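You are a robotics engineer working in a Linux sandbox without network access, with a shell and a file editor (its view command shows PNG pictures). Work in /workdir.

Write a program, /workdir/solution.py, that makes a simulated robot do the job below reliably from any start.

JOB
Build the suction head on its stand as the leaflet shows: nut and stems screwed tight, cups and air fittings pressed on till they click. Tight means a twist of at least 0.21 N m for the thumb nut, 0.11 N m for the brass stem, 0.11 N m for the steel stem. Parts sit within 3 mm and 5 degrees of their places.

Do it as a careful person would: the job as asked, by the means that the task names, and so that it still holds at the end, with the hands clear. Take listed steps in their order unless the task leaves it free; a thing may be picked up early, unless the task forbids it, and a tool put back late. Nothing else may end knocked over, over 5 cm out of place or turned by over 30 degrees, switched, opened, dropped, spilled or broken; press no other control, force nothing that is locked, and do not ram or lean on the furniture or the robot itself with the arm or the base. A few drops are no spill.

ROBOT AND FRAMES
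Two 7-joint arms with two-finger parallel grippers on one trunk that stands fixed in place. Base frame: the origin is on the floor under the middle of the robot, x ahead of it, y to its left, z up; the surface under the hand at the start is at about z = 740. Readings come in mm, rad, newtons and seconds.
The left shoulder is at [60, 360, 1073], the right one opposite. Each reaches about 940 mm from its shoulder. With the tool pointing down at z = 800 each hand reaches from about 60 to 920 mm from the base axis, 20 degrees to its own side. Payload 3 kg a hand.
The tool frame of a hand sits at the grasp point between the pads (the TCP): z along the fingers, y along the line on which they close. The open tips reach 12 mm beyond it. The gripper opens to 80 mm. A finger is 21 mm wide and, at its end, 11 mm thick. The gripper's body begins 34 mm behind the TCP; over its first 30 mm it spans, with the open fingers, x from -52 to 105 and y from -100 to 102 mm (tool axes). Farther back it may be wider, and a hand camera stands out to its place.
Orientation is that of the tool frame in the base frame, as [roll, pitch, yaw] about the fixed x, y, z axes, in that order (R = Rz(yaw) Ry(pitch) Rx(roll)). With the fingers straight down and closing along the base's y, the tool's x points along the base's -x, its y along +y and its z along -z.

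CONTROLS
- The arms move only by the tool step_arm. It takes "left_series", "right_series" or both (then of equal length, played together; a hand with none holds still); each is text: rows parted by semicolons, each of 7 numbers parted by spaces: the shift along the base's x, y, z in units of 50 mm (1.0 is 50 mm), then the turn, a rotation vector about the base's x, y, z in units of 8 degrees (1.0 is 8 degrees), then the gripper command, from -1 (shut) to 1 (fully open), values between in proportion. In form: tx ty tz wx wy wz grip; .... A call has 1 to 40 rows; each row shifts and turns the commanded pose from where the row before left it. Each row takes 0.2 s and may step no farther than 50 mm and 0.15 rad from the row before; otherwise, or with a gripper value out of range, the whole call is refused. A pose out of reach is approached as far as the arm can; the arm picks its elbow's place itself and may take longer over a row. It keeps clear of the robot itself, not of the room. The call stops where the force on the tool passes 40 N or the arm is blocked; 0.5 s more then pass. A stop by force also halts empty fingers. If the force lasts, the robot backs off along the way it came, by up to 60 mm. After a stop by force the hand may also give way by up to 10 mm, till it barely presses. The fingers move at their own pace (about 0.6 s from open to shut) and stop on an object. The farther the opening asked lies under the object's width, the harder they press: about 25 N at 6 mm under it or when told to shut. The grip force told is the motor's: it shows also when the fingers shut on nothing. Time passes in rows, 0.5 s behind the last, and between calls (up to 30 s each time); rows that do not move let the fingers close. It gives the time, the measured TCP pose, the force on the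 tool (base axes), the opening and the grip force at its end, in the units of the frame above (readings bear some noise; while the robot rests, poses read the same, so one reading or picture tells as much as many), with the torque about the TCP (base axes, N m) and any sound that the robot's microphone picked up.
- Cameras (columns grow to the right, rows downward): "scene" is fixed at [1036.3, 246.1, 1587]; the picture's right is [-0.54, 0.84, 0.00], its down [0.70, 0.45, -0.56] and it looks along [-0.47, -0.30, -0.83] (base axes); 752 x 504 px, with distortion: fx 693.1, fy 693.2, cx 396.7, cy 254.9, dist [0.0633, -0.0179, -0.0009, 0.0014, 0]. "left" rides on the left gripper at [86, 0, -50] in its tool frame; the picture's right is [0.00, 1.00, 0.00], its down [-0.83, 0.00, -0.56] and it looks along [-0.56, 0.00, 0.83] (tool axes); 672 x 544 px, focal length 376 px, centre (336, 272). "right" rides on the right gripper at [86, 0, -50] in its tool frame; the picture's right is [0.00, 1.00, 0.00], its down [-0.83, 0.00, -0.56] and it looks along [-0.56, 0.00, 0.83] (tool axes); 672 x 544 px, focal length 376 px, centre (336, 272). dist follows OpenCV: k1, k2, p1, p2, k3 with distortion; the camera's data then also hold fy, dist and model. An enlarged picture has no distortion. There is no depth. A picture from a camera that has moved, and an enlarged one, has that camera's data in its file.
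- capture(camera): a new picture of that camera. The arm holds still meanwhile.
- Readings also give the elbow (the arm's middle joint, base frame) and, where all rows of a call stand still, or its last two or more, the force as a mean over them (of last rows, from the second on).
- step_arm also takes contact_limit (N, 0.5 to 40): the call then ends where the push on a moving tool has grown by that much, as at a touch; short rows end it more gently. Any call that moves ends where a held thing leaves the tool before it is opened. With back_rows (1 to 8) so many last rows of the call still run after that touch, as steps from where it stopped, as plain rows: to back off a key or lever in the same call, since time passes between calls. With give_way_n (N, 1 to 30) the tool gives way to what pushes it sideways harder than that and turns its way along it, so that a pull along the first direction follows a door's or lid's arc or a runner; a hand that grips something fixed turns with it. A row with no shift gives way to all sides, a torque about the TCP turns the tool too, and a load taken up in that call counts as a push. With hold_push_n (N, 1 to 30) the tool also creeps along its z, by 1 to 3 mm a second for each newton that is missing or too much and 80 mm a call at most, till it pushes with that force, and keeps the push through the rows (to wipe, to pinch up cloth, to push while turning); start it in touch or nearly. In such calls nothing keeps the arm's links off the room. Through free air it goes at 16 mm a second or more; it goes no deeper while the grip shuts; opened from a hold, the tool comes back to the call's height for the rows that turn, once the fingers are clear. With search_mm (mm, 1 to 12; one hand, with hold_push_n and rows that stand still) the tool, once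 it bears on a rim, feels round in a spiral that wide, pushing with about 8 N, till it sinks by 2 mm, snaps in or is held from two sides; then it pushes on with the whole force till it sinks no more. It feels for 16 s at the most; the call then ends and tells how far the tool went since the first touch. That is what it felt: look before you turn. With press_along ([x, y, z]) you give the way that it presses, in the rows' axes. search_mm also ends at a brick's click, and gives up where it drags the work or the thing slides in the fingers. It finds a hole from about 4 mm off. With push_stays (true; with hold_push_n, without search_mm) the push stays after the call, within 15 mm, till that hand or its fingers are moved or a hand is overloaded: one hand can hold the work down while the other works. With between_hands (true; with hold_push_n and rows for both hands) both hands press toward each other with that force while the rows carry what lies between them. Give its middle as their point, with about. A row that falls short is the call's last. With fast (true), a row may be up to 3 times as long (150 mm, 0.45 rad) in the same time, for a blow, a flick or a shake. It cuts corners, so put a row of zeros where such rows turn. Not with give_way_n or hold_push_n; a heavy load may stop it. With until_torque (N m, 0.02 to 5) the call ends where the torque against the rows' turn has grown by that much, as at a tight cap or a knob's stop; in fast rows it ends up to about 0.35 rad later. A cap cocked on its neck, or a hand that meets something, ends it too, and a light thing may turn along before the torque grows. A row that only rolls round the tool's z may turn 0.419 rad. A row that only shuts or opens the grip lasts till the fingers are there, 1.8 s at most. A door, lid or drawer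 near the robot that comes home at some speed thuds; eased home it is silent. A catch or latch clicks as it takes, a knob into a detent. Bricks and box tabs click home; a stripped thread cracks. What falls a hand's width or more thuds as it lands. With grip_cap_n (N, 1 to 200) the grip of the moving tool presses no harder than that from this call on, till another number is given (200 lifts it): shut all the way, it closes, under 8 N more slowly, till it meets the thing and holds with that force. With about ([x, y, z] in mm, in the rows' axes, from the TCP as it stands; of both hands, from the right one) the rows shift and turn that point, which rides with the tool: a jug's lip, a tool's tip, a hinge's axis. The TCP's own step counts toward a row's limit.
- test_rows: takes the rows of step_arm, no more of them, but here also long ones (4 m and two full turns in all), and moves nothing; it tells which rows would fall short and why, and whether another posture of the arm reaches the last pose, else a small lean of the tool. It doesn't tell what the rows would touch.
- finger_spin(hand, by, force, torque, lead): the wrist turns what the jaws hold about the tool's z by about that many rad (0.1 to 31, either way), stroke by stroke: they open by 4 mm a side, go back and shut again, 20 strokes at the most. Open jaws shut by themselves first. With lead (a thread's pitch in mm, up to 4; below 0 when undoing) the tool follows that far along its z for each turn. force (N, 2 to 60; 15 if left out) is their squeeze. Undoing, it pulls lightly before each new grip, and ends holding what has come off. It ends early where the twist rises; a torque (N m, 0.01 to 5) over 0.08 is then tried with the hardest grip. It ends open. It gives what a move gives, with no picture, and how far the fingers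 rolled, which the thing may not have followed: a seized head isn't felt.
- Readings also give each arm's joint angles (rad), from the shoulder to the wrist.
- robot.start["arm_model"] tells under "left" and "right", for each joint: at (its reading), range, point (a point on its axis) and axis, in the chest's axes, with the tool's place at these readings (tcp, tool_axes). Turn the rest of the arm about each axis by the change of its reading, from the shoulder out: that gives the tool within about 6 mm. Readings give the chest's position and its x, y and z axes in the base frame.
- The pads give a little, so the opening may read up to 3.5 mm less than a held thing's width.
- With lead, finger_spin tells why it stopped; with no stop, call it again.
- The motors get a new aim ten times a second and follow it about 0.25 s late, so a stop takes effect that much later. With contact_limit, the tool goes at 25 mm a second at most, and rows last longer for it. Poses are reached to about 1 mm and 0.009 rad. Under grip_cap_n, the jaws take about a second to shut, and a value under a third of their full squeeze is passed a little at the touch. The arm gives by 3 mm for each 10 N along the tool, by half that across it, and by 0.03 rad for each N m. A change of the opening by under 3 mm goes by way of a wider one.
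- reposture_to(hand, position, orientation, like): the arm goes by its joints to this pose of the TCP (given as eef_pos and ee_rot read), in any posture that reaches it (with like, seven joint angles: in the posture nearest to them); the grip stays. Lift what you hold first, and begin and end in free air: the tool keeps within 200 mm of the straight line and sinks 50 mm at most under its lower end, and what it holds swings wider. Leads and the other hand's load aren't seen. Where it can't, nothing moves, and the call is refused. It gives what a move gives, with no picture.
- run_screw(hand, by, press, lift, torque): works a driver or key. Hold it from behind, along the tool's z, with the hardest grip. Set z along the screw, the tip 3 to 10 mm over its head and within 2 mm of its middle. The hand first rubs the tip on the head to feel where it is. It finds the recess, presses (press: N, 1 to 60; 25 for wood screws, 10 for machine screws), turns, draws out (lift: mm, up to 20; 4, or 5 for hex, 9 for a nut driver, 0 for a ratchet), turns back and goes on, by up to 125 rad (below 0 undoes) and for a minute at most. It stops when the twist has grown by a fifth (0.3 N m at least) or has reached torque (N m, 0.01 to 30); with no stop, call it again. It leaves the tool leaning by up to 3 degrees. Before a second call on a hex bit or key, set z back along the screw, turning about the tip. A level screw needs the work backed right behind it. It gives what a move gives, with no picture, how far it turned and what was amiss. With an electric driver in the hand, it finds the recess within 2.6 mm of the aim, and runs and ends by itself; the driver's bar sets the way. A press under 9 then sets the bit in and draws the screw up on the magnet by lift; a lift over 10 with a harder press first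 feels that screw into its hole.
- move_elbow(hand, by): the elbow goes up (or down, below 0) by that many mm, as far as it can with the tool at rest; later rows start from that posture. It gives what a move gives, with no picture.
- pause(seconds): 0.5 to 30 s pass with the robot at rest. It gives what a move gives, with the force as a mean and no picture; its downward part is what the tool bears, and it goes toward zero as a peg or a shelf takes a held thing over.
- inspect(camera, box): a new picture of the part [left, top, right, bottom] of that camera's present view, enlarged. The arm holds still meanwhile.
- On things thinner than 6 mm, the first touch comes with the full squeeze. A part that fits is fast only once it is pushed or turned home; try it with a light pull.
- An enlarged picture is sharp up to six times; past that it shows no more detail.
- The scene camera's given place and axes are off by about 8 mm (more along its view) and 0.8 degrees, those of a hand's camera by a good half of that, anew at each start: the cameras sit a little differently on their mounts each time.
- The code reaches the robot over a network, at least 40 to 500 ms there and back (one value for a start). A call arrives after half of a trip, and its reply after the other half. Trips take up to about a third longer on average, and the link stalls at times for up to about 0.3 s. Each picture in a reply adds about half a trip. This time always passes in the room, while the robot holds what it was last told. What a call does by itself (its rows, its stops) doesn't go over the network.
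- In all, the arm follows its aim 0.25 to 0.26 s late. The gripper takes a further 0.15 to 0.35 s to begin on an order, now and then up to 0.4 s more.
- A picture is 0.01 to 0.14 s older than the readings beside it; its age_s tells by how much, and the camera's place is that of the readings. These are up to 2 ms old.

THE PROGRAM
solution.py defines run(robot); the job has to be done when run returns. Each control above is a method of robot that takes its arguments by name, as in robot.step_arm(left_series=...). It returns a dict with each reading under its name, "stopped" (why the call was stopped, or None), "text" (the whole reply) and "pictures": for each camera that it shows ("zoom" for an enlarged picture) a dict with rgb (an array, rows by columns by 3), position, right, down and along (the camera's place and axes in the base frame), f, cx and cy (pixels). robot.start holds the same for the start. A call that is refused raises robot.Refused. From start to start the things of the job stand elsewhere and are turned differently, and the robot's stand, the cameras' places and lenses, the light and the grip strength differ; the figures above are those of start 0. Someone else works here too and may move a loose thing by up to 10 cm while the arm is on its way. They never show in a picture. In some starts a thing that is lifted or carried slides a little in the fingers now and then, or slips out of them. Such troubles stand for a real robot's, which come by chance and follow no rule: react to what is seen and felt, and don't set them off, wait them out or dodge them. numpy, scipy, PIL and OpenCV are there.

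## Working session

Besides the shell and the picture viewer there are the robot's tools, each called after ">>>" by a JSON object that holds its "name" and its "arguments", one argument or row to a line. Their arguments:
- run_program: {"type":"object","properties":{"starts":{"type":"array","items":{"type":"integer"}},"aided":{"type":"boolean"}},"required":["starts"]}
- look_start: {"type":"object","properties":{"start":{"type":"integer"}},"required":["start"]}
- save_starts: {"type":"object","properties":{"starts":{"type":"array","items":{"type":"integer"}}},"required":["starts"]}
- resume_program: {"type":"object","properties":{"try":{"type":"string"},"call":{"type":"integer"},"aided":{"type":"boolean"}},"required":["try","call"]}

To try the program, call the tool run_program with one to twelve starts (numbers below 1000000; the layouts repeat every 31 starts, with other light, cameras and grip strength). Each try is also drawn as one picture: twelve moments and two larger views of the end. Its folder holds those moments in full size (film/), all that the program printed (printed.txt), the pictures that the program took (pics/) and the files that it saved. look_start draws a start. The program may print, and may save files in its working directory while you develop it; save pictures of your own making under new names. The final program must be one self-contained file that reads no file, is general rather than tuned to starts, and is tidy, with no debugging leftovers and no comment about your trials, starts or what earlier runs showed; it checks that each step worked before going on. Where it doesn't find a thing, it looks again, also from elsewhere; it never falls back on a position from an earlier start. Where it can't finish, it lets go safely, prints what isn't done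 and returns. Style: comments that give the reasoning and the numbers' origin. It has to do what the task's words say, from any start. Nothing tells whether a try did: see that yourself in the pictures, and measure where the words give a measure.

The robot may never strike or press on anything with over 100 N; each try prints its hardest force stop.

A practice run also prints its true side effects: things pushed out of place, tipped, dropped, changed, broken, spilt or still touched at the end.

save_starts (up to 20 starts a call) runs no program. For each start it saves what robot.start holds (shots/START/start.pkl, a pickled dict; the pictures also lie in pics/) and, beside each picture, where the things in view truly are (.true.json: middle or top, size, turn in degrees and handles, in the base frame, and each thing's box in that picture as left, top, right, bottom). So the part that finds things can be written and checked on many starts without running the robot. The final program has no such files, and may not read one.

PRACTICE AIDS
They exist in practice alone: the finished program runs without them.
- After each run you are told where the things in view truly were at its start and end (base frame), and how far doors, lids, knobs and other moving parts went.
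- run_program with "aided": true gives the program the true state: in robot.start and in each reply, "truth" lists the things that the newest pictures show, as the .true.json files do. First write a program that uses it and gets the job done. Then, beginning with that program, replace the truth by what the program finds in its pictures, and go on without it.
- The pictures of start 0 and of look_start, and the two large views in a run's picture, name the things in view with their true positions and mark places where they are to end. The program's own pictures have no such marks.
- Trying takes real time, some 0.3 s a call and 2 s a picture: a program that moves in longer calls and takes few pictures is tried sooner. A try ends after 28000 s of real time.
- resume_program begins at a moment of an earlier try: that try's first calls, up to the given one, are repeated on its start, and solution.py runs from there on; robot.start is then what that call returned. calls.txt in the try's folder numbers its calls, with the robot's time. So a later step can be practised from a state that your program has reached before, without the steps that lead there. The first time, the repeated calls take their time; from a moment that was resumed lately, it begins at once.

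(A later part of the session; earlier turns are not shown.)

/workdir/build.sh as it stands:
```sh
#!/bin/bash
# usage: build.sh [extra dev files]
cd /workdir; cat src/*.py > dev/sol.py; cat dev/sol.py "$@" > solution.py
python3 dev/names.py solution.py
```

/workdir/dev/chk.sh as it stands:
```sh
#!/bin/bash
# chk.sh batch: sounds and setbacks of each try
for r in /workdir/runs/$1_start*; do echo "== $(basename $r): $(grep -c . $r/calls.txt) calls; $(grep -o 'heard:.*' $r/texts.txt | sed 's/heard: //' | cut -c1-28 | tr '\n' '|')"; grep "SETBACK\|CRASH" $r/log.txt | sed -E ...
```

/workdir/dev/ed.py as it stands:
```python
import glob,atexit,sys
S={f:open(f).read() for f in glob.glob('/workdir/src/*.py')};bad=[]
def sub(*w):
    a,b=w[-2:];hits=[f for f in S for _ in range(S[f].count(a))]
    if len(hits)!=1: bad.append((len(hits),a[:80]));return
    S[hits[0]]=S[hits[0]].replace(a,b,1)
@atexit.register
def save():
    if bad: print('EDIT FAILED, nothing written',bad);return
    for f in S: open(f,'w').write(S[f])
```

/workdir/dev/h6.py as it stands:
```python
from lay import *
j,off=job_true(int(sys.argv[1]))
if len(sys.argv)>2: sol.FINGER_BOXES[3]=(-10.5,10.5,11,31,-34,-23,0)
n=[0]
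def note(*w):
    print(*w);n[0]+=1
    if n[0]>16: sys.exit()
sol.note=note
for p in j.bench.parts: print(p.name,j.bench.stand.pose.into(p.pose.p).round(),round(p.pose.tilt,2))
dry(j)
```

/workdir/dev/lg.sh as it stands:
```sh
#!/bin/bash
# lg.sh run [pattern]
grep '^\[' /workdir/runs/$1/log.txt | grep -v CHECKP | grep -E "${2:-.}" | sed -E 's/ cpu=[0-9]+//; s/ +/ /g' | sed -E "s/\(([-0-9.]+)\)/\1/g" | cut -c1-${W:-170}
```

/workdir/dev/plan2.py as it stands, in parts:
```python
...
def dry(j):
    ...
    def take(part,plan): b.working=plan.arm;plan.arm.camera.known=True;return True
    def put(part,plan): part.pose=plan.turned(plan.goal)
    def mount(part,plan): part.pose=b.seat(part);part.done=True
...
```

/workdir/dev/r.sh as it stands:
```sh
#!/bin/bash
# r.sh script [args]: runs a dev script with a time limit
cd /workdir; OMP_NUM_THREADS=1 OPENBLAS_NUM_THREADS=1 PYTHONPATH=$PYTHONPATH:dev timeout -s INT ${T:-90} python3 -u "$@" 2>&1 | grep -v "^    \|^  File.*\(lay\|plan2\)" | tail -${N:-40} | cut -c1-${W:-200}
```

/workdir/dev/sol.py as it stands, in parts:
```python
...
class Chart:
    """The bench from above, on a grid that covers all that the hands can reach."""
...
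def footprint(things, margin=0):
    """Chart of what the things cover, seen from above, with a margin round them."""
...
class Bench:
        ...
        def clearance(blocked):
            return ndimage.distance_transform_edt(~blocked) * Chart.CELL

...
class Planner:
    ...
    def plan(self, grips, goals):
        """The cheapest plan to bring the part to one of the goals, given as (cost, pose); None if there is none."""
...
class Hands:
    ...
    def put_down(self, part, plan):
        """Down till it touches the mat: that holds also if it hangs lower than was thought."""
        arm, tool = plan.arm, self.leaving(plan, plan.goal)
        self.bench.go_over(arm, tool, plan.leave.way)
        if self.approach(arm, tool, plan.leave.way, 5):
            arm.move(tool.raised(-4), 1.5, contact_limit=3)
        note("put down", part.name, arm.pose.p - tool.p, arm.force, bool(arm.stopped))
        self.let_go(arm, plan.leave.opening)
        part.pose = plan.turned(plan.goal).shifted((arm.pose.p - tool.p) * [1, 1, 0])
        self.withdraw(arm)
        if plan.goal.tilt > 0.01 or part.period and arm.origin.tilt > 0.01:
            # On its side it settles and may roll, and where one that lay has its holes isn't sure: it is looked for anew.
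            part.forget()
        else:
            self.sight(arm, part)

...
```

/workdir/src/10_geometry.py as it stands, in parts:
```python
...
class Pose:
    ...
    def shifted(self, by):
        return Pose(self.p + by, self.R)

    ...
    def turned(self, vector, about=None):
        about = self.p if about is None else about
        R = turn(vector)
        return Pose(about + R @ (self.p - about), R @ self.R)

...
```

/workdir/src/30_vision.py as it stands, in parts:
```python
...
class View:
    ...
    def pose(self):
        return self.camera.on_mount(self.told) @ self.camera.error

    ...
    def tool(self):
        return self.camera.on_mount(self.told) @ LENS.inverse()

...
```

```bash
cd /workdir && W=200 dev/lg.sh 046_start309 "aside|shove|SETB" | head -12; W=200 dev/lg.sh 044_start216 "aside|shove|SETB" | head -12; W=200 dev/lg.sh 037_start92 "aside|shove|SETB" | head -12; grep -n "def places" -A42 src/55_bench.py
```

```text
[28 t=37] aside tool flange 12 ('left', 4.07, ([-0.56, 0. , -0.83]), ([ 3. , 0. , 38.4]), ([408. , 36. , 740.21]), 0.0, 0.0, (21.8, ([ 0., 0., 50.])))
[52 t=109] SETBACK the tool flange has slipped
[92 t=184] aside orange cup 8 ('left', 0.62, ([ 0., 0., -1.]), ([ 0., 0., 25.]), ([408. , 52. , 740.21]), 0.0, 0.0, (37.8, ([ 0., 0., 50.])))
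[166 t=332] aside thumb nut 5 ('right', 2.56, ([-0.3 , 0. , -0.96]), ([ 0., 0., 20.]), ([ 712. , -124. , 740.33]), 0.0, 0.0, (43.2, ([ 0., 0., 50.])))
[223 t=615] SETBACK the hand met something beside the brass stem
[28 t=34] aside tool flange 12 ('left', 4.07, ([-0.56, 0. , -0.83]), ([ 3. , 0. , 38.4]), ([408. , 36. , 740.07]), 0.0, 0.0, (21.8, ([ 0., 0., 50.])))
[57 t=168] SETBACK the tool flange doesn't go in
[67 t=190] SETBACK the hand met something beside the tool flange
[117 t=268] aside orange cup 8 ('left', 0.62, ([ 0., 0., -1.]), ([ 0., 0., 25.]), ([408. , 52. , 740.07]), 0.0, 0.0, (37.8, ([ 0., 0., 50.])))
[188 t=400] aside thumb nut 5 ('right', 2.55, ([-0.3 , 0. , -0.96]), ([ 0., 0., 20.]), ([ 712. , -124. , 739.94]), 0.0, 0.0, (43.2, ([ 0., 0., 50.])))
[244 t=686] SETBACK the hand met something beside the brass stem
[28 t=37] aside tool flange 12 ('left', 4.07, ([-0.56, 0. , -0.83]), ([ 3. , 0. , 38.4]), ([408. , 36. , 739.99]), 0.0, 0.0, (21.8, ([ 0., 0., 50.])))
[75 t=158] aside orange cup 8 ('left', 0.66, ([ 0., 0., -1.]), ([ 0., 0., 25.]), ([408. , 52. , 739.99]), 0.0, 0.0, (37.8, ([ 0., 0., 50.])))
[126 t=254] SETBACK the tool arm misses the stud
[182 t=344] aside thumb nut 5 ('right', 2.7, ([-0.3 , 0. , -0.96]), ([ 0., 0., 20.]), ([ 712. , -124. , 739.69]), 0.0, 0.0, (43.2, ([ 0., 0., 50.])))
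[238 t=588] SETBACK the hand met something beside the brass stem
65:    def places(self, part, tilt=0.0, waiting=()):
66-        """Free places on the mat for a part, as (cost, pose), cheapest first. Good ones are near, well away from other
67-        things and from the mat's edge, in easy reach of a hand that points down, and a hand's width from parts that wait."""
68-        def clearance(blocked):
69-            return ndimage.distance_transform_edt(~blocked) * Chart.CELL
70-
71-        free = clearance(footprint([thing for thing in self.things() if thing is not part]) | ~(self.bare & self.workplace()))
72-        prices = 0.04 * np.maximum(0, 35 - free) + 0.03 * np.maximum(0, 55 - clearance(footprint([self.stand]))) \
73-            + 0.04 * np.maximum(0, 50 - self.mat) + 99 * (free < 10)
74-        if waiting:
75-            prices += 0.03 * np.maximum(0, 110 - clearance(footprint(waiting)))
76-        spots = Chart.GRID[::8, ::8][free[::8, ::8] > 14] + UP * self.table
77-        away = np.linalg.norm((spots - part.middle)[:, :2], axis=1)
78-        reach = np.min([self.toll(arm) + 0.02 * np.maximum(0, np.linalg.norm((spots - arm.joints.shoulder)[:, :2], axis=1) - 700)
79-                        for arm in self.arms], axis=0)
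80-        places = []
81-        for yaw in np.arange(0, 6.2, np.pi / 4) if tilt else np.arange(0, part.period, np.pi / 4) if part.period else [0.0]:
82-            outline = part.resting(np.zeros(3), yaw, tilt).out(part.shape.cloud[::9])
83-            costs = prices[Chart.cells(spots[:, None] + outline)].max(1) + reach + 0.003 * away + 0.5 * (away < 25)
84-            for _ in range(3 if tilt or part.period else 8):
85-                if len(costs) and costs.min() < 99:
86-                    spot = spots[costs.argmin()]
87-                    places.append((costs.min(), part.resting(spot, yaw, tilt)))
88-                    costs[np.linalg.norm(spots - spot, axis=1) < 45] = 99
89-        return sorted(places, key=lambda place: place[0])
90-
91-    # Getting about.
92-
93-    def home(self, arm):
94-        """High in front of the shoulder, out of the other arm's way. Any nearer, and the elbow would swing outward."""
95-        return Pose([540, 360 * arm.side, self.table + 500], tool_axes(0))
96-
97-    def go(self, arm, goal, onward=None):
98-        """Brings a hand to a pose by a free way, with the other one at home."""
99-        self.go_home(self.other(arm))
100-        self.working = arm
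101-        self.travel(arm, goal, onward)
102-
103-    def go_over(self, arm, tool, way):
104-        """To the free end of the way to a tool pose. If the arm can't do that, the next plan avoids the pose."""
105-        try:
106-            self.go(arm, tool.shifted(way), tool)
107-        except NoWay:
```

```bash
cd /workdir && cat src/25_parts.py | sed -n 1,60p; grep -n "class Chart" -A16 src/*.py
```

```text
class Part(Thing):
    """A loose part. Its pose is None while it isn't known.

    seat: where its foot belongs, from the middle of the stand's seat at table height.
    cue: the colour by which it is spotted, and that patch's height and size.
    sure: the likeness that only the part itself reaches; it is lower for parts with faint edges.
    bands: where it can be gripped, best first, as (x, lowest point of the pads on it, width);
        those that begin below 0 are for when it is upside down.
    entry: how far it goes on or in, and how much of that it has to be screwed or pressed.
    period: the turn about its axis after which it is the same again; 0 for any turn.
    topples: the tilts (degrees) at which it can lie, other than upright.
    twist: how tight it is to be screwed (N m). clicks: it is pressed on."""

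    def __init__(self, name, shape, seat, cue, sure, bands, entry, period=0.0, topples=(), twist=None, clicks=False):
        super().__init__(shape, None)
        self.name, self.seat, self.cue, self.sure, self.bands = name, Pose(seat), cue, sure, bands
        (self.entry, self.driven), self.period, self.topples = entry, period, np.radians(topples)
        self.twist, self.clicks = twist, clicks
        # Let go at less than this tilt, it drops onto its foot: 0.6 of the angle at which it would tip over.
        self.leeway = 0.6 * np.arctan2(np.abs(shape.cloud[shape.cloud[:, 2] < 0.1, 1]).max(), shape.middle[2])
        self.done = False
        self.clicked = False  # heard since it was last lifted
        self.doubted = False  # it has clicked, but then seemed to stand too high
        self.stuck = False  # no grip was found when it was to be set aside
        self.lifted = False  # it has been in a hand
        self.uncertain = False  # what was found may be something else
        self.examined = False  # seen from close by and from several sides since it was last moved
        self.last_place = None  # where to look first once it is lost
        self.misses = []  # places where it was expected, and at which tilt, but not seen

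    def forget(self):
        if self.pose:
            self.last_place, self.pose = self.middle, None
        self.done = self.examined = False

    def miss(self):
        self.misses.append((self.middle, self.pose.tilt))
        self.forget()

    def skewed(self, skew):
        """Its pose once fingers that shut at an angle to it have turned it where it lies."""
        return self.pose.turned(UP * skew, self.pose.out(UP * self.bands[0][1]))

    def resting(self, spot, yaw, tilt=0.0):
        """Its pose with its middle over a spot and its lowest point at the spot's height."""
        axes = turn(UP * yaw) @ turn([0, tilt, 0])
        middle = axes @ self.shape.middle
        return Pose(spot - [middle[0], middle[1], (self.shape.cloud @ axes[2]).min()], axes)

    def poses(self, spot, tilts):
        """All the ways it can be turned at those tilts, in steps of 12 to 20 degrees."""
        level_yaws = np.arange(0, self.period, 0.2) if self.period else [0.0]
        return [self.resting(spot, yaw, tilt) for tilt in tilts
                for yaw in (np.arange(18) * np.pi / 9 if 0 < tilt < 3.1 else level_yaws)]


def parts_of_the_job():
    """In the leaflet's order. Each lies on the one before; threads and spigots go into the arm, 72 mm up."""
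    # The tool arm balances at x = 67; it tapers, so the pads meet it with their edge nearer to the hub.
    along_arm = [(x, 1.3, 55.7 - 0.157 * x) for x in (67, 77, 57, 88, 46)]
src/35_search.py:132:class Chart:
src/35_search.py-133-    """The bench from above, on a grid that covers all that the hands can reach."""
src/35_search.py-134-
src/35_search.py-135-    CELL = 2.0
src/35_search.py-136-    X, Y = np.arange(200, 1060, CELL), np.arange(-620, 620, CELL)
src/35_search.py-137-    GRID = np.stack(np.meshgrid(X, Y, [0.0], indexing="ij"), -1)[:, :, 0]
src/35_search.py-138-
src/35_search.py-139-    @classmethod
src/35_search.py-140-    def layers(cls, views, colour, height):
src/35_search.py-141-        """For each view, the evidence for a colour at that height; masked where the view doesn't show the place."""
src/35_search.py-142-        layers = []
src/35_search.py-143-        for view in views:
src/35_search.py-144-            drawn = sketch(view, view.pose.out([0, 0, view.pose.p[2] - height]), 2.5)
src/35_search.py-145-            lens = np.array([[view.f, 0, view.centre[0]], [0, view.f, view.centre[1]], [0, 0, drawn.shrink]])
src/35_search.py-146-            corner = view.pose.into([cls.X[0], cls.Y[0], height])
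src/35_search.py-147-            mapping = lens @ np.column_stack([view.pose.R[1] * cls.CELL, view.pose.R[0] * cls.CELL, corner])
src/35_search.py-148-            shown, evidence = (cv2.warpPerspective(image, mapping, (len(cls.Y), len(cls.X)),
```

```bash
cd /workdir/dev && cat > e.py <<'EOF'
from ed import *
sub("""        self.misses = []  # places""","""        self.put_at = []  # places where it has been set down
        self.misses = []  # places""")
sub("""            prices += 0.03 * np.maximum(0, 110 - clearance(footprint(waiting)))
""","""            prices += 0.03 * np.maximum(0, 110 - clearance(footprint(waiting)))
            # If it is in the way once more, the places it has had so far won't do.
            prices += sum(2 * (np.linalg.norm(Chart.GRID[..., :2] - spot[:2], axis=2) < 90) for spot in part.put_at)
""")
sub("""        part.pose = plan.turned(plan.goal).shifted((arm.pose.p - tool.p) * [1, 1, 0])
""","""        part.pose = plan.turned(plan.goal).shifted((arm.pose.p - tool.p) * [1, 1, 0])
        part.put_at.append(part.middle)
""")
EOF
python3 e.py; cd ..; sed -i 's/def put(part,plan): part.pose=plan.turned(plan.goal)/def put(part,plan): part.pose=plan.turned(plan.goal);part.put_at.append(part.middle)/' dev/plan2.py; ./build.sh dev/harness.py; T=400 N=32 dev/r.sh dev/h6.py 30 | tail -18
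```

```text
aside spacer 12 None
aside brass stem 8 ('left', np.float64(0.23), array([ 0.,  0., -1.]), array([ 0. ,  0. , 31.5]), array([648., -12., 740.]), 0.0, 0.0, (35.6, array([ 0.,  0., 50.])))
aside spacer 12 None
aside steel stem 8 ('left', np.float64(0.18), array([ 0.,  0., -1.]), array([ 0. ,  0. , 31.5]), array([600., -92., 740.]), 0.0, 0.0, (31.6, array([ 0.,  0., 50.])))
aside spacer 12 None
aside steel stem 8 ('left', np.float64(0.31), array([ 0.,  0., -1.]), array([ 0. ,  0. , 31.5]), array([ 520., -156.,  740.]), 0.0, 0.0, (31.6, array([ 0.,  0., 50.])))
aside spacer 12 None
aside black cup 8 ('left', np.float64(0.9), array([ 0.,  0., -1.]), array([ 0.,  0., 25.]), array([600.  , -59.99, 740.  ]), 0.0, 0.0, (47.8, array([ 0.,  0., 50.])))
aside spacer 12 ('left', np.float64(5.01), array([-0.3 ,  0.  , -0.96]), array([-11.  ,   0.  ,  15.87]), array([ 440., -156.,  740.]), 0.0, 0.0, (65.8, array([ 0.,  0., 61.])))
aside washer 8 None
shove washer None
aside outer air fitting 8 ('left', np.float64(0.96), array([ 0.,  0., -1.]), array([ 0.,  0., 26.]), array([424.,  68., 740.]), 0.0, 0.0, (27.6, array([ 0.,  0., 50.])))
aside washer 8 None
shove washer None
SETBACK there is no way to grip the washer
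Setback: there is no way to grip the washer.
plan tool flange None
aside tool flange 12 ('left', np.float64(4.65), array([-0.56,  0.  , -0.83]), array([ 0. ,  0. , 51.5]), array([696., -76., 740.]), 0.0, 0.0, (21.8, array([ 0.,  0., 50.])))
```

>>> {"name": "run_program", "arguments": {
  "starts": [310,313,315,316,317,320,322,328,333,336,339,340]
}}

```text
start 310: the program ran to its end; ended at 1170 s after 356 calls; force stops 0; side effects: none; picture: runs/047_start310/film.png
truly, at the start (base frame, mm): tool flange middle [788.0, 43.0, 772.0], turned -90.0 degrees; spacer middle [587.0, 151.0, 747.0], turned -57.0 degrees; tool arm middle [676.0, -72.0, 745.0], turned -169.0 degrees; thick washer middle [506.0, -18.0, 744.0], turned -169.0 degrees; brass stem middle [443.0, -193.0, 770.0], turned 26.0 degrees; suction cup middle [467.0, -19.0, 753.0], turned 136.0 degrees; steel stem middle [725.0, -153.0, 770.0], turned -26.0 degrees; suction cup middle [526.0, 114.0, 750.0], turned 151.0 degrees; air fitting middle [538.0, -122.0, 754.0], turned -27.0 degrees; air fitting middle [631.0, -153.0, 754.0], turned -75.0 degrees; thumb nut middle [723.0, 100.0, 749.0], turned -161.0 degrees; leaflet middle [586.0, -330.0, 873.0], turned 177.0 degrees
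truly, at the end (base frame, mm): tool flange middle [635.0, 50.0, 802.0], turned -1.0 degrees; spacer middle [635.0, 50.0, 795.0], turned -2.0 degrees; tool arm middle [559.0, 50.0, 807.0], turned 180.0 degrees; thick washer middle [635.0, 50.0, 816.0], turned -152.0 degrees; brass stem middle [545.0, 50.0, 834.0], turned 56.0 degrees; suction cup middle [545.0, 50.0, 869.0], turned 150.0 degrees; steel stem middle [469.0, 50.0, 834.0], turned -56.0 degrees; suction cup middle [469.0, 50.0, 869.0], turned 49.0 degrees; air fitting middle [507.0, 50.0, 819.0], turned -132.0 degrees; air fitting middle [583.0, 50.0, 819.0], turned 45.0 degrees; thumb nut middle [635.0, 50.0, 829.0], turned -145.0 degrees; leaflet middle [586.0, -330.0, 873.0], turned 177.0 degrees
The tool flange is in place.
The spacer is in place.
The tool arm is in place.
The washer is in place.
The thumb nut is tight.
The brass stem is tight.
The steel stem is tight.
The black cup has clicked.
Setback: there is no free way for the left hand.
The orange cup has clicked.
The inner air fitting has clicked.
The outer air fitting has clicked.
The suction head is built.

start 313: the program ran to its end; ended at 1051 s after 330 calls; force stops 0; side effects: none; picture: runs/047_start313/film.png
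truly, at the start (base frame, mm): tool flange middle [708.0, -51.0, 772.0], turned 19.0 degrees; spacer middle [722.0, 125.0, 747.0], turned 153.0 degrees; tool arm middle [766.0, -134.0, 745.0], turned 179.0 degrees; thick washer middle [779.0, 41.0, 744.0], turned 3.0 degrees; brass stem middle [345.0, -106.0, 770.0], turned -17.0 degrees; suction cup middle [464.0, -172.0, 753.0], turned 169.0 degrees; steel stem middle [445.0, 110.0, 770.0], turned 107.0 degrees; suction cup middle [615.0, -138.0, 753.0], turned -72.0 degrees; air fitting middle [617.0, -26.0, 754.0], turned 94.0 degrees; air fitting middle [379.0, -191.0, 754.0], turned -18.0 degrees; thumb nut middle [854.0, -40.0, 749.0], turned -154.0 degrees; leaflet middle [566.0, -320.0, 873.0], turned 178.0 degrees
truly, at the end (base frame, mm): tool flange middle [685.0, 50.0, 802.0], turned -1.0 degrees; spacer middle [684.0, 50.0, 795.0], turned 179.0 degrees; tool arm middle [608.0, 50.0, 807.0], turned 180.0 degrees; thick washer middle [684.0, 50.0, 816.0], turned 80.0 degrees; brass stem middle [594.0, 50.0, 834.0], turned 14.0 degrees; suction cup middle [594.0, 50.0, 869.0], turned -161.0 degrees; steel stem middle [518.0, 51.0, 834.0], turned 114.0 degrees; suction cup middle [518.0, 51.0, 869.0], turned -58.0 degrees; air fitting middle [632.0, 50.0, 819.0], turned -161.0 degrees; air fitting middle [556.0, 50.0, 819.0], turned 87.0 degrees; thumb nut middle [685.0, 50.0, 829.0], turned 75.0 degrees; leaflet middle [566.0, -320.0, 873.0], turned 178.0 degrees
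The tool flange is in place.
The spacer is in place.
The tool arm is in place.
The washer is in place.
The thumb nut is tight.
The brass stem is tight.
The steel stem is tight.
The black cup has clicked.
The orange cup has clicked.
The inner air fitting has clicked.
The outer air fitting has clicked.
The suction head is built.

start 315: the program ran to its end; ended at 1037 s after 335 calls; force stops 0; side effects: none; picture: runs/047_start315/film.png
truly, at the start (base frame, mm): tool flange middle [507.0, 186.0, 772.0], turned -19.0 degrees; spacer middle [808.0, 194.0, 747.0], turned 125.0 degrees; tool arm middle [690.0, -52.0, 745.0], turned -136.0 degrees; thick washer middle [536.0, 22.0, 744.0], turned 151.0 degrees; brass stem middle [875.0, 175.0, 770.0], turned 96.0 degrees; suction cup middle [603.0, 257.0, 753.0], turned 24.0 degrees; steel stem middle [622.0, 43.0, 770.0], turned -57.0 degrees; suction cup middle [636.0, -44.0, 753.0], turned -89.0 degrees; air fitting middle [423.0, -30.0, 754.0], turned -3.0 degrees; air fitting middle [394.0, -68.0, 754.0], turned -30.0 degrees; thumb nut middle [696.0, 79.0, 749.0], turned 96.0 degrees; leaflet middle [788.0, -182.0, 873.0], turned -132.0 degrees
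truly, at the end (base frame, mm): tool flange middle [591.0, 167.0, 802.0], turned 44.0 degrees; spacer middle [591.0, 166.0, 795.0], turned -137.0 degrees; tool arm middle [537.0, 112.0, 807.0], turned -135.0 degrees; thick washer middle [591.0, 166.0, 816.0], turned 143.0 degrees; brass stem middle [527.0, 103.0, 834.0], turned 171.0 degrees; suction cup middle [527.0, 103.0, 869.0], turned 24.0 degrees; steel stem middle [474.0, 49.0, 834.0], turned -59.0 degrees; suction cup middle [474.0, 49.0, 869.0], turned -28.0 degrees; air fitting middle [500.0, 76.0, 819.0], turned -17.0 degrees; air fitting middle [554.0, 130.0, 819.0], turned 105.0 degrees; thumb nut middle [591.0, 167.0, 829.0], turned 89.0 degrees
The tool flange is in place.
The spacer is in place.
The tool arm is in place.
The washer is in place.
The thumb nut is tight.
The brass stem is tight.
The steel stem is tight.
The black cup has clicked.
The orange cup has clicked.
The inner air fitting has clicked.
The outer air fitting has clicked.
The suction head is built.

start 316: the program ran to its end; ended at 1623 s after 550 calls; force stops 0; side effects: none; picture: runs/047_start316/film.png
truly, at the start (base frame, mm): tool flange middle [821.0, 89.0, 772.0], turned 4.0 degrees; spacer middle [561.0, -49.0, 747.0], turned 77.0 degrees; tool arm middle [688.0, -130.0, 745.0], turned -180.0 degrees; thick washer middle [503.0, 121.0, 744.0], turned 76.0 degrees; brass stem middle [669.0, -190.0, 770.0], turned 28.0 degrees; suction cup middle [693.0, -95.0, 753.0], turned 162.0 degrees; steel stem middle [545.0, -161.0, 749.0], turned -117.0 degrees; suction cup middle [414.0, 31.0, 753.0], turned 114.0 degrees; air fitting middle [290.0, -138.0, 754.0], turned -160.0 degrees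; air fitting middle [639.0, -59.0, 754.0], turned -167.0 degrees; thumb nut middle [865.0, 21.0, 749.0], turned 103.0 degrees; leaflet middle [511.0, -327.0, 873.0], turned -179.0 degrees
truly, at the end (base frame, mm): tool flange middle [635.0, 50.0, 802.0], turned 179.0 degrees; spacer middle [635.0, 50.0, 795.0], turned 179.0 degrees; tool arm middle [559.0, 50.0, 807.0], turned 180.0 degrees; thick washer middle [635.0, 50.0, 816.0], turned 83.0 degrees; brass stem middle [545.0, 50.0, 834.0], turned -168.0 degrees; suction cup middle [545.0, 50.0, 869.0], turned -169.0 degrees; steel stem middle [469.0, 51.0, 834.0], turned -45.0 degrees; suction cup middle [469.0, 51.0, 869.0], turned 24.0 degrees; air fitting middle [507.0, 51.0, 819.0], turned -84.0 degrees; air fitting middle [583.0, 50.0, 819.0], turned 101.0 degrees; thumb nut middle [635.0, 50.0, 829.0], turned -99.0 degrees; leaflet middle [511.0, -327.0, 873.0], turned -179.0 degrees
Setback: the tool flange isn't where it should be.
The tool flange is in place.
Setback: the spacer has slipped.
The spacer is in place.
Setback: the tool arm has slid in the fingers.
Setback: the tool arm has slid in the fingers.
The tool arm is in place.
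The washer is in place.
The thumb nut is tight.
The brass stem is tight.
Setback: the fingers didn't close on the steel stem as they should.
Setback: the hand met something beside the steel stem.
The steel stem is tight.
The black cup has clicked.
The orange cup has clicked.
The inner air fitting has clicked.
The outer air fitting has clicked.
The suction head is built.

start 317: the program ran to its end; ended at 1172 s after 372 calls; force stops 0; side effects: none; picture: runs/047_start317/film.png
truly, at the start (base frame, mm): tool flange middle [877.0, 48.0, 772.0], turned -158.0 degrees; spacer middle [601.0, -73.0, 747.0], turned -29.0 degrees; tool arm middle [680.0, -157.0, 745.0], turned 176.0 degrees; thick washer middle [780.0, 160.0, 744.0], turned -43.0 degrees; brass stem middle [558.0, 8.0, 761.0], turned -137.0 degrees; suction cup middle [426.0, -8.0, 753.0], turned 54.0 degrees; steel stem middle [364.0, 2.0, 770.0], turned -54.0 degrees; suction cup middle [711.0, -155.0, 763.0], turned 179.0 degrees; air fitting middle [315.0, -125.0, 754.0], turned -116.0 degrees; air fitting middle [384.0, -155.0, 754.0], turned 45.0 degrees; thumb nut middle [741.0, 59.0, 749.0], turned 45.0 degrees; leaflet middle [550.0, -368.0, 873.0], turned -168.0 degrees
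truly, at the end (base frame, mm): tool flange middle [635.0, 50.0, 802.0], turned 0.0 degrees; spacer middle [636.0, 50.0, 795.0], turned -1.0 degrees; tool arm middle [559.0, 49.0, 807.0], turned -180.0 degrees; thick washer middle [635.0, 50.0, 816.0], turned -52.0 degrees; brass stem middle [546.0, 49.0, 834.0], turned 26.0 degrees; suction cup middle [546.0, 49.0, 869.0], turned 69.0 degrees; steel stem middle [470.0, 49.0, 834.0], turned -34.0 degrees; suction cup middle [470.0, 49.0, 869.0], turned -133.0 degrees; air fitting middle [584.0, 50.0, 819.0], turned 135.0 degrees; thumb nut middle [635.0, 50.0, 829.0], turned -26.0 degrees; leaflet middle [550.0, -368.0, 873.0], turned -168.0 degrees
The tool flange is in place.
Setback: the spacer isn't where it should be.
The spacer is in place.
The tool arm is in place.
The washer is in place.
The thumb nut is tight.
The brass stem is tight.
The steel stem is tight.
The black cup has clicked.
The orange cup has clicked.
The inner air fitting has clicked.
Setback: the left hand fell short.
The outer air fitting has clicked.
The suction head is built.

start 320: the program ran to its end; ended at 1179 s after 358 calls; force stops 0; side effects: none; picture: runs/047_start320/film.png
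truly, at the start (base frame, mm): tool flange middle [774.0, -2.0, 772.0], turned 65.0 degrees; spacer middle [869.0, -24.0, 747.0], turned 71.0 degrees; tool arm middle [634.0, -166.0, 745.0], turned -1.0 degrees; thick washer middle [577.0, -99.0, 744.0], turned 165.0 degrees; brass stem middle [476.0, -72.0, 770.0], turned -105.0 degrees; suction cup middle [581.0, 6.0, 762.0], turned -149.0 degrees; steel stem middle [480.0, -224.0, 770.0], turned 172.0 degrees; suction cup middle [296.0, -124.0, 753.0], turned 149.0 degrees; air fitting middle [350.0, -51.0, 754.0], turned -53.0 degrees; air fitting middle [391.0, -219.0, 754.0], turned -79.0 degrees; thumb nut middle [796.0, -93.0, 749.0], turned -80.0 degrees; leaflet middle [542.0, -389.0, 873.0], turned 170.0 degrees
truly, at the end (base frame, mm): tool flange middle [635.0, 0.0, 802.0], turned -1.0 degrees; spacer middle [635.0, 0.0, 795.0], turned -3.0 degrees; tool arm middle [559.0, 0.0, 807.0], turned -180.0 degrees; thick washer middle [635.0, -1.0, 816.0], turned 143.0 degrees; brass stem middle [545.0, 0.0, 834.0], turned -105.0 degrees; suction cup middle [545.0, 0.0, 869.0], turned -106.0 degrees; steel stem middle [469.0, -1.0, 834.0], turned -166.0 degrees; suction cup middle [469.0, -1.0, 869.0], turned -151.0 degrees; air fitting middle [583.0, 0.0, 819.0], turned 53.0 degrees; air fitting middle [507.0, 0.0, 819.0], turned -4.0 degrees; thumb nut middle [635.0, 0.0, 829.0], turned -94.0 degrees; leaflet middle [542.0, -389.0, 873.0], turned 170.0 degrees
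The tool flange is in place.
The spacer is in place.
The tool arm is in place.
The washer is in place.
The thumb nut is tight.
The brass stem is tight.
The steel stem is tight.
The black cup has clicked.
The orange cup has clicked.
The inner air fitting has clicked.
The outer air fitting has clicked.
The suction head is built.

start 322: the program ran to its end; ended at 1068 s after 353 calls; force stops 0; side effects: none; picture: runs/047_start322/film.png
truly, at the start (base frame, mm): tool flange middle [673.0, -34.0, 772.0], turned 5.0 degrees; spacer middle [790.0, 109.0, 747.0], turned 43.0 degrees; tool arm middle [836.0, -27.0, 745.0], turned -129.0 degrees; thick washer middle [821.0, 191.0, 744.0], turned -155.0 degrees; brass stem middle [603.0, 161.0, 751.0], turned -135.0 degrees; suction cup middle [795.0, -56.0, 763.0], turned -114.0 degrees; steel stem middle [742.0, -2.0, 770.0], turned 33.0 degrees; suction cup middle [858.0, -19.0, 763.0], turned 107.0 degrees; air fitting middle [653.0, -239.0, 754.0], turned -38.0 degrees; air fitting middle [479.0, -204.0, 754.0], turned 58.0 degrees; thumb nut middle [747.0, 246.0, 749.0], turned -147.0 degrees; leaflet middle [884.0, -276.0, 873.0], turned -130.0 degrees
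truly, at the end (base frame, mm): tool flange middle [662.0, 96.0, 802.0], turned 45.0 degrees; spacer middle [662.0, 96.0, 795.0], turned -135.0 degrees; tool arm middle [607.0, 42.0, 807.0], turned -135.0 degrees; thick washer middle [661.0, 96.0, 816.0], turned -171.0 degrees; brass stem middle [598.0, 32.0, 834.0], turned 34.0 degrees; suction cup middle [598.0, 32.0, 869.0], turned -84.0 degrees; steel stem middle [544.0, -21.0, 834.0], turned 40.0 degrees; suction cup middle [544.0, -21.0, 869.0], turned -43.0 degrees; air fitting middle [625.0, 59.0, 819.0], turned -53.0 degrees; air fitting middle [571.0, 6.0, 819.0], turned 88.0 degrees; thumb nut middle [662.0, 96.0, 829.0], turned 174.0 degrees
The tool flange is in place.
The spacer is in place.
The tool arm is in place.
The washer is in place.
The thumb nut is tight.
The brass stem is tight.
The steel stem is tight.
The black cup has clicked.
The orange cup has clicked.
The inner air fitting has clicked.
The outer air fitting has clicked.
The suction head is built.

start 328: the program ran to its end; ended at 1143 s after 348 calls; force stops 0; side effects: none; picture: runs/047_start328/film.png
truly, at the start (base frame, mm): tool flange middle [827.0, 102.0, 772.0], turned 116.0 degrees; spacer middle [793.0, -63.0, 747.0], turned -9.0 degrees; tool arm middle [678.0, -170.0, 745.0], turned 162.0 degrees; thick washer middle [630.0, -30.0, 744.0], turned -107.0 degrees; brass stem middle [327.0, 21.0, 770.0], turned 73.0 degrees; suction cup middle [723.0, -119.0, 753.0], turned 63.0 degrees; steel stem middle [316.0, -122.0, 770.0], turned -30.0 degrees; suction cup middle [352.0, -189.0, 753.0], turned -35.0 degrees; air fitting middle [477.0, -16.0, 747.0], turned -178.0 degrees; air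 fitting middle [538.0, -61.0, 754.0], turned -156.0 degrees; thumb nut middle [692.0, 133.0, 749.0], turned -61.0 degrees; leaflet middle [537.0, -363.0, 873.0], turned 174.0 degrees; seal carton middle [875.0, -375.0, 755.0], turned -178.0 degrees; seal carton middle [872.0, -432.0, 755.0], turned 177.0 degrees; seal carton middle [875.0, -489.0, 755.0], turned -179.0 degrees
truly, at the end (base frame, mm): tool flange middle [635.0, 50.0, 802.0], turned 179.0 degrees; spacer middle [634.0, 50.0, 795.0], turned -1.0 degrees; tool arm middle [558.0, 50.0, 807.0], turned 180.0 degrees; thick washer middle [634.0, 50.0, 816.0], turned -128.0 degrees; brass stem middle [545.0, 50.0, 834.0], turned 94.0 degrees; suction cup middle [545.0, 50.0, 869.0], turned 93.0 degrees; steel stem middle [469.0, 50.0, 834.0], turned 8.0 degrees; suction cup middle [469.0, 50.0, 869.0], turned -5.0 degrees; air fitting middle [582.0, 50.0, 819.0], turned 119.0 degrees; air fitting middle [506.0, 50.0, 819.0], turned -157.0 degrees; thumb nut middle [635.0, 50.0, 829.0], turned -69.0 degrees; leaflet middle [537.0, -363.0, 873.0], turned 174.0 degrees
The tool flange is in place.
The spacer is in place.
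The tool arm is in place.
The washer is in place.
The thumb nut is tight.
The brass stem is tight.
The steel stem is tight.
The black cup has clicked.
The orange cup has clicked.
The inner air fitting has clicked.
The outer air fitting has clicked.
The suction head is built.

start 333: the program ran to its end; ended at 1075 s after 342 calls; force stops 0; side effects: none; picture: runs/047_start333/film.png
truly, at the start (base frame, mm): tool flange middle [674.0, 302.0, 772.0], turned -131.0 degrees; spacer middle [787.0, 284.0, 747.0], turned 177.0 degrees; tool arm middle [807.0, 178.0, 745.0], turned -135.0 degrees; thick washer middle [522.0, 185.0, 744.0], turned -163.0 degrees; brass stem middle [447.0, 152.0, 751.0], turned 45.0 degrees; suction cup middle [806.0, 74.0, 753.0], turned -172.0 degrees; steel stem middle [552.0, -219.0, 770.0], turned 85.0 degrees; suction cup middle [520.0, 189.0, 757.0], turned 46.0 degrees; air fitting middle [578.0, 42.0, 754.0], turned -11.0 degrees; air fitting middle [668.0, -49.0, 754.0], turned -92.0 degrees; thumb nut middle [708.0, 224.0, 749.0], turned -134.0 degrees
truly, at the end (base frame, mm): tool flange middle [591.0, 166.0, 802.0], turned -136.0 degrees; spacer middle [591.0, 166.0, 795.0], turned -135.0 degrees; tool arm middle [537.0, 112.0, 807.0], turned -135.0 degrees; thick washer middle [590.0, 166.0, 816.0], turned 6.0 degrees; brass stem middle [527.0, 103.0, 834.0], turned 50.0 degrees; suction cup middle [527.0, 103.0, 869.0], turned -65.0 degrees; steel stem middle [474.0, 49.0, 834.0], turned 100.0 degrees; suction cup middle [474.0, 49.0, 869.0], turned 55.0 degrees; air fitting middle [500.0, 76.0, 819.0], turned 169.0 degrees; air fitting middle [554.0, 129.0, 819.0], turned 28.0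 degrees; thumb nut middle [591.0, 166.0, 829.0], turned 176.0 degrees
The tool flange is in place.
The spacer is in place.
The tool arm is in place.
The washer is in place.
The thumb nut is tight.
The brass stem is tight.
The steel stem is tight.
The black cup has clicked.
The orange cup has clicked.
The inner air fitting has clicked.
The outer air fitting has clicked.
The suction head is built.

start 336: the program ran to its end; ended at 1225 s after 374 calls; force stops 0; side effects: none; picture: runs/047_start336/film.png
truly, at the start (base frame, mm): tool flange middle [861.0, -7.0, 772.0], turned -14.0 degrees; spacer middle [750.0, 15.0, 747.0], turned 100.0 degrees; tool arm middle [702.0, -143.0, 745.0], turned 173.0 degrees; thick washer middle [550.0, -164.0, 744.0], turned 105.0 degrees; brass stem middle [581.0, -55.0, 770.0], turned -169.0 degrees; suction cup middle [597.0, 110.0, 752.0], turned 29.0 degrees; steel stem middle [569.0, 46.0, 780.0], turned -159.0 degrees; suction cup middle [373.0, -89.0, 769.0], turned 168.0 degrees; air fitting middle [543.0, -46.0, 754.0], turned 156.0 degrees; air fitting middle [343.0, 94.0, 754.0], turned -171.0 degrees; thumb nut middle [659.0, -50.0, 749.0], turned -35.0 degrees; leaflet middle [577.0, -356.0, 873.0], turned -171.0 degrees
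truly, at the end (base frame, mm): tool flange middle [635.0, 50.0, 802.0], turned 0.0 degrees; spacer middle [635.0, 50.0, 795.0], turned 180.0 degrees; tool arm middle [559.0, 50.0, 807.0], turned -180.0 degrees; thick washer middle [635.0, 50.0, 816.0], turned 131.0 degrees; brass stem middle [545.0, 50.0, 834.0], turned 179.0 degrees; suction cup middle [546.0, 50.0, 869.0], turned -6.0 degrees; steel stem middle [469.0, 50.0, 834.0], turned -163.0 degrees; suction cup middle [470.0, 50.0, 869.0], turned -162.0 degrees; air fitting middle [507.0, 50.0, 819.0], turned 157.0 degrees; air fitting middle [583.0, 50.0, 819.0], turned -80.0 degrees; thumb nut middle [635.0, 50.0, 829.0], turned 93.0 degrees; leaflet middle [577.0, -356.0, 873.0], turned -171.0 degrees
The tool flange is in place.
Setback: the spacer has slid in the fingers.
The spacer is in place.
The tool arm is in place.
The washer is in place.
The thumb nut is tight.
The brass stem is tight.
The steel stem is tight.
The black cup has clicked.
The orange cup has clicked.
The inner air fitting has clicked.
The outer air fitting has clicked.
The suction head is built.

start 339: the program ran to its end; ended at 1346 s after 467 calls; force stops 0; side effects: none; picture: runs/047_start339/film.png
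truly, at the start (base frame, mm): tool flange middle [847.0, -151.0, 772.0], turned 30.0 degrees; spacer middle [878.0, 56.0, 747.0], turned -55.0 degrees; tool arm middle [671.0, -59.0, 745.0], turned -146.0 degrees; thick washer middle [359.0, 66.0, 744.0], turned -93.0 degrees; brass stem middle [495.0, 26.0, 780.0], turned 153.0 degrees; suction cup middle [684.0, -12.0, 760.0], turned 126.0 degrees; steel stem middle [510.0, 120.0, 770.0], turned 116.0 degrees; suction cup middle [616.0, -130.0, 749.0], turned 30.0 degrees; air fitting middle [416.0, 126.0, 754.0], turned -158.0 degrees; air fitting middle [529.0, -170.0, 754.0], turned -29.0 degrees; thumb nut middle [607.0, 121.0, 749.0], turned 111.0 degrees; leaflet middle [565.0, -339.0, 873.0], turned -170.0 degrees
truly, at the end (base frame, mm): tool flange middle [635.0, 50.0, 802.0], turned 0.0 degrees; spacer middle [635.0, 50.0, 795.0], turned -1.0 degrees; tool arm middle [559.0, 50.0, 807.0], turned 180.0 degrees; thick washer middle [636.0, 50.0, 816.0], turned -98.0 degrees; brass stem middle [546.0, 50.0, 834.0], turned -42.0 degrees; suction cup middle [546.0, 50.0, 869.0], turned -4.0 degrees; steel stem middle [470.0, 50.0, 834.0], turned 121.0 degrees; suction cup middle [470.0, 50.0, 869.0], turned 87.0 degrees; air fitting middle [508.0, 50.0, 819.0], turned -83.0 degrees; air fitting middle [584.0, 50.0, 819.0], turned -89.0 degrees; thumb nut middle [635.0, 50.0, 829.0], turned -82.0 degrees; leaflet middle [565.0, -339.0, 873.0], turned -170.0 degrees
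The tool flange is in place.
The spacer is in place.
Setback: the left hand is caught.
Setback: the left hand is caught.
Setback: the left hand is caught.
Setback: the fingers didn't close on the tool arm as they should.
Setback: the tool arm has slid in the fingers.
The tool arm is in place.
The washer is in place.
The thumb nut is tight.
The brass stem is tight.
The steel stem is tight.
The black cup has clicked.
The orange cup has clicked.
The inner air fitting has clicked.
The outer air fitting has clicked.
The suction head is built.

start 340: the program ran to its end; ended at 1130 s after 345 calls; force stops 0; side effects: none; picture: runs/047_start340/film.png
truly, at the start (base frame, mm): tool flange middle [897.0, 84.0, 772.0], turned 42.0 degrees; spacer middle [722.0, 125.0, 747.0], turned -69.0 degrees; tool arm middle [729.0, -156.0, 745.0], turned -177.0 degrees; thick washer middle [650.0, 130.0, 744.0], turned -121.0 degrees; brass stem middle [660.0, -89.0, 770.0], turned -40.0 degrees; suction cup middle [772.0, 125.0, 753.0], turned 177.0 degrees; steel stem middle [601.0, -61.0, 770.0], turned -102.0 degrees; suction cup middle [568.0, 51.0, 763.0], turned -35.0 degrees; air fitting middle [392.0, 115.0, 754.0], turned -59.0 degrees; air fitting middle [593.0, 122.0, 754.0], turned 30.0 degrees; thumb nut middle [829.0, -28.0, 749.0], turned 90.0 degrees; leaflet middle [613.0, -351.0, 873.0], turned 171.0 degrees
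truly, at the end (base frame, mm): tool flange middle [685.0, 50.0, 802.0], turned 179.0 degrees; spacer middle [685.0, 50.0, 795.0], turned -1.0 degrees; tool arm middle [609.0, 50.0, 807.0], turned 180.0 degrees; thick washer middle [685.0, 49.0, 816.0], turned -97.0 degrees; brass stem middle [595.0, 50.0, 834.0], turned -55.0 degrees; suction cup middle [595.0, 50.0, 869.0], turned -169.0 degrees; steel stem middle [519.0, 50.0, 834.0], turned -78.0 degrees; suction cup middle [519.0, 50.0, 869.0], turned 13.0 degrees; air fitting middle [633.0, 50.0, 819.0], turned 14.0 degrees; air fitting middle [557.0, 50.0, 819.0], turned -120.0 degrees; thumb nut middle [685.0, 50.0, 829.0], turned -119.0 degrees; leaflet middle [613.0, -351.0, 873.0], turned 171.0 degrees
The tool flange is in place.
The spacer is in place.
The tool arm is in place.
The washer is in place.
The thumb nut is tight.
The brass stem is tight.
The steel stem is tight.
The black cup has clicked.
The orange cup has clicked.
The inner air fitting has clicked.
The outer air fitting has clicked.
The suction head is built.
```

```bash
cd /workdir; dev/chk.sh 047 | cut -c1-330; W=210 dev/lg.sh 047_start339 | awk -F'[][ ]' '$2>=70 && $2<=200' | grep -v "sight\|>>" | head -70
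```

```text
== 047_start310: 356 calls; snap|snap|snap|snap|
[280] there is no free way for the left hand;
== 047_start313: 330 calls; snap|snap|snap|snap|

== 047_start315: 335 calls; snap|snap|snap|snap|

== 047_start316: 550 calls; snap|snap|snap|snap|
[51] the tool flange isn't where it should be;[83] the spacer has slipped;[162] the tool arm has slid in the fingers;[191] the tool arm has slid in the fingers;[351] the fingers didn't close on the steel stem as they should;[369] the hand met something beside the steel stem;
== 047_start317: 372 calls; snap|snap|snap|snap|
[52] the spacer isn't where it should be;[339] the left hand fell short;
== 047_start320: 358 calls; snap|snap|snap|snap|

== 047_start322: 353 calls; snap|snap|snap|snap|

== 047_start328: 348 calls; snap|snap|snap|snap|

== 047_start333: 342 calls; snap|snap|snap|snap|

== 047_start336: 374 calls; snap|snap|snap|snap|
[80] the spacer has slid in the fingers;
== 047_start339: 467 calls; snap|snap|snap|snap|
[98] the left hand is caught;[99] the left hand is caught;[100] the left hand is caught;[161] the fingers didn't close on the tool arm as they should;[192] the tool arm has slid in the fingers;
== 047_start340: 345 calls; snap|snap|snap|snap|

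[70 t=152] plan spacer ('left', 3.47, ([-0.43, 0. , -0.9 ]), 0, ([ 9.5 , 0. , 16.67]), (65.8, ([ 0., 0., 61.])), (65.8, ([ 0., 0., 61.])))
[71 t=160] elbow [ 0.85 0.82 -0.22 1.39 -0.14 1.07 -1.08] True None
[73 t=168] unwound [ 0.17 -0.05 -0.17 2.03 -0.01 1.16 0. ] [ 600.5 -360.3 1110. ] None
[79 t=183] width 50.800 51.800 [-0.3 -0.68 0.28] 200
[81 t=187] hold spacer 0.000 [-0. 0. -0.74] -0.025 0.773 0.501 50.800
[84 t=190] head [ 0.31 0.24 -0. ] 0.000 -0.000 0.984
[85 t=190] hold spacer 0.000 [-0. 0. -0.04] -0.005 0.710 0.512 50.800
[85 t=190] hold spacer -1.500 [-0. 0. -0.02] -0.005 0.705 0.515 50.800
[87 t=197] lower spacer [ 0.03 0.43 -0.79] [ 0.5 -0.8 1.9] False
[91 t=202] head [-0.02 0.22 -0. ] -0.000 -0.000 0.884
[92 t=202] aside brass stem 8 ('left', 1.1, ([ 0., 0., -1.]), ([ 0. , 0. , 31.5]), ([376. , 4. , 740.25]), 0.0, 0.0, (35.6, ([ 0., 0., 50.])))
[97 t=214] width 20.600 21.600 [ 1.12 0.24 -0.36] 200
[98 t=215] SETBACK the left hand is caught
[99 t=217] SETBACK the left hand is caught
[100 t=218] SETBACK the left hand is caught
[101 t=219] way back True (Stance(cost=0.31191021369164024, spin=4.71238898038469, opening=35.6, way=([ 0., 0., 50.])), ([552. , -60. , 740.25]))
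[104 t=230] put down brass stem [-0.6 -0.85 -0.19] [0.3 0.3 0.2] True
[107 t=234] aside black cup 24 None
[107 t=234] aside black cup 24 None
[107 t=234] aside black cup 10 None
[107 t=234] aside black cup 24 None
[107 t=234] aside black cup 24 ('right', 7.86, ([-0.91, 0. , 0.42]), ([3. , 0. , 7.1]), ([ 456.01, -191.25, 754.98]), 1.49, 0.0, (42.6, ([ 0., 0., 50.])))
[113 t=265] width 30.600 28.600 [-0.71 -0.23 0.39] 5
[114 t=266] width 29.400 28.600 [-0.71 -0.23 0.39] 200
[116 t=269] hold black cup 0.000 [ 0. 0. -0.14] -0.000 0.781 0.531 29.400
[119 t=277] put down black cup [-0.1 1.58 -0.1 ] [-0.7 0.2 -0.4] True
[127 t=293] search black cup 0.527 [ 454.82 -185.34 747.58] 1.173
[133 t=305] examined black cup [ 0.13 -0.12 -0.07] 1.173 1.163 0.716 0.559
[133 t=305] aside orange cup 8 None
[133 t=305] aside orange cup 24 None
[133 t=305] aside orange cup 24 ('right', 6.07, ([-0.98, 0. , -0.22]), ([ 3. , 0. , 24.4]), ([ 725.33, -169.33, 742.32]), 0.3, 0.0, (37.8, ([ 0., 0., 50.])))
[138 t=323] width 22.900 23.800 [ 0.51 -0.17 0.2 ] 5
[139 t=324] width 22.000 23.800 [ 0.51 -0.17 0.2 ] 200
[141 t=327] hold orange cup 0.000 [0. 0. 0.7] -0.000 0.782 0.573 22.000
[141 t=327] hold orange cup -1.500 [0. 0. 0.74] 0.000 0.855 0.562 22.000
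[144 t=340] put down orange cup [-0.04 3.14 3.36] [-1.1 1.3 2.5] True
[147 t=346] elbow [ 0.84 0.86 -0.48 1.73 -1.22 0.71 -0.78] False None
[153 t=357] search orange cup 0.669 [ 725.29 -164.41 740.66] 0.000
[153 t=357] plan tool arm ('left', 3.59, ([-0.43, 0. , -0.9 ]), 88, ([ 0. , 0. , 16.67]), (55.884, ([ 0., 0., 50.])), (55.884, ([ 0., 0., 50.])))
[160 t=376] width 33.400 41.884 [-0.61 -0.44 -1.67] 200
[161 t=377] SETBACK the fingers didn't close on the tool arm as they should
[168 t=390] search tool arm 0.646 [780.38 12.12 739.37] 0.000
[168 t=390] plan tool arm ('left', 2.99, ([ 0.15, 0. , -0.99]), 46, ([ 0. , 0. , 14.73]), (62.478, ([ 0., 0., 50.])), (62.478, ([ 0., 0., 50.])))
[174 t=406] width 47.700 48.478 [ 0.74 0.35 -1.31] 200
[176 t=409] hold arm [ 0.53 0.02 -0.81] [-1.22 -3.06 -2.86] 0.862 0 0 47.700
[181 t=416] stud [-0.22 -0.65 -0.39] -0.001 0.772
[183 t=417] hold arm [ 0.08 -0.02 -0.04] [-0.49 1.13 0.46] 0.895 0 0 47.700
[185 t=421] dip [ 0.15 -0.33 27.82] [-0.1 0.24 0.21] False
[186 t=421] hold arm [-0.72 -0. 3.7 ] [ -0.29 100.86 0.66] 0.853 0 0.080 47.700
[188 t=425] dip [-0.05 -0.36 28.5 ] [0.02 0.24 0.61] False
[189 t=425] hold arm [-0.77 -0.03 3.6 ] [ 0.69 98.56 0.61] 0.828 0 0.080 47.200
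[191 t=428] dip [ 0.18 -0.44 28.16] [-0.12 0.32 0.44] False
[192 t=428] hold arm [-0.84 0.03 3.6 ] [ 1.13 99.12 -0.42] 0.801 0 0.080 47.200
[192 t=428] SETBACK the tool arm has slid in the fingers
[193 t=430] way back False (Stance(cost=1.146395403828664, spin=0.0, opening=62.478, way=([ 0., 0., 50.])), ([702.06, -69.94, 740.25]))
[196 t=439] put down tool arm [-0.47 -1.29 -0.03] [ 0.3 0. -2.3] True
[200 t=443] plan tool arm ('left', 0.61, ([ 0., 0., -1.]), 67, ([ 0. , 0. , 13.3]), (59.181000000000004, ([ 0., 0., 50.])), (59.181000000000004, ([ 0., 0., 50.])))
```

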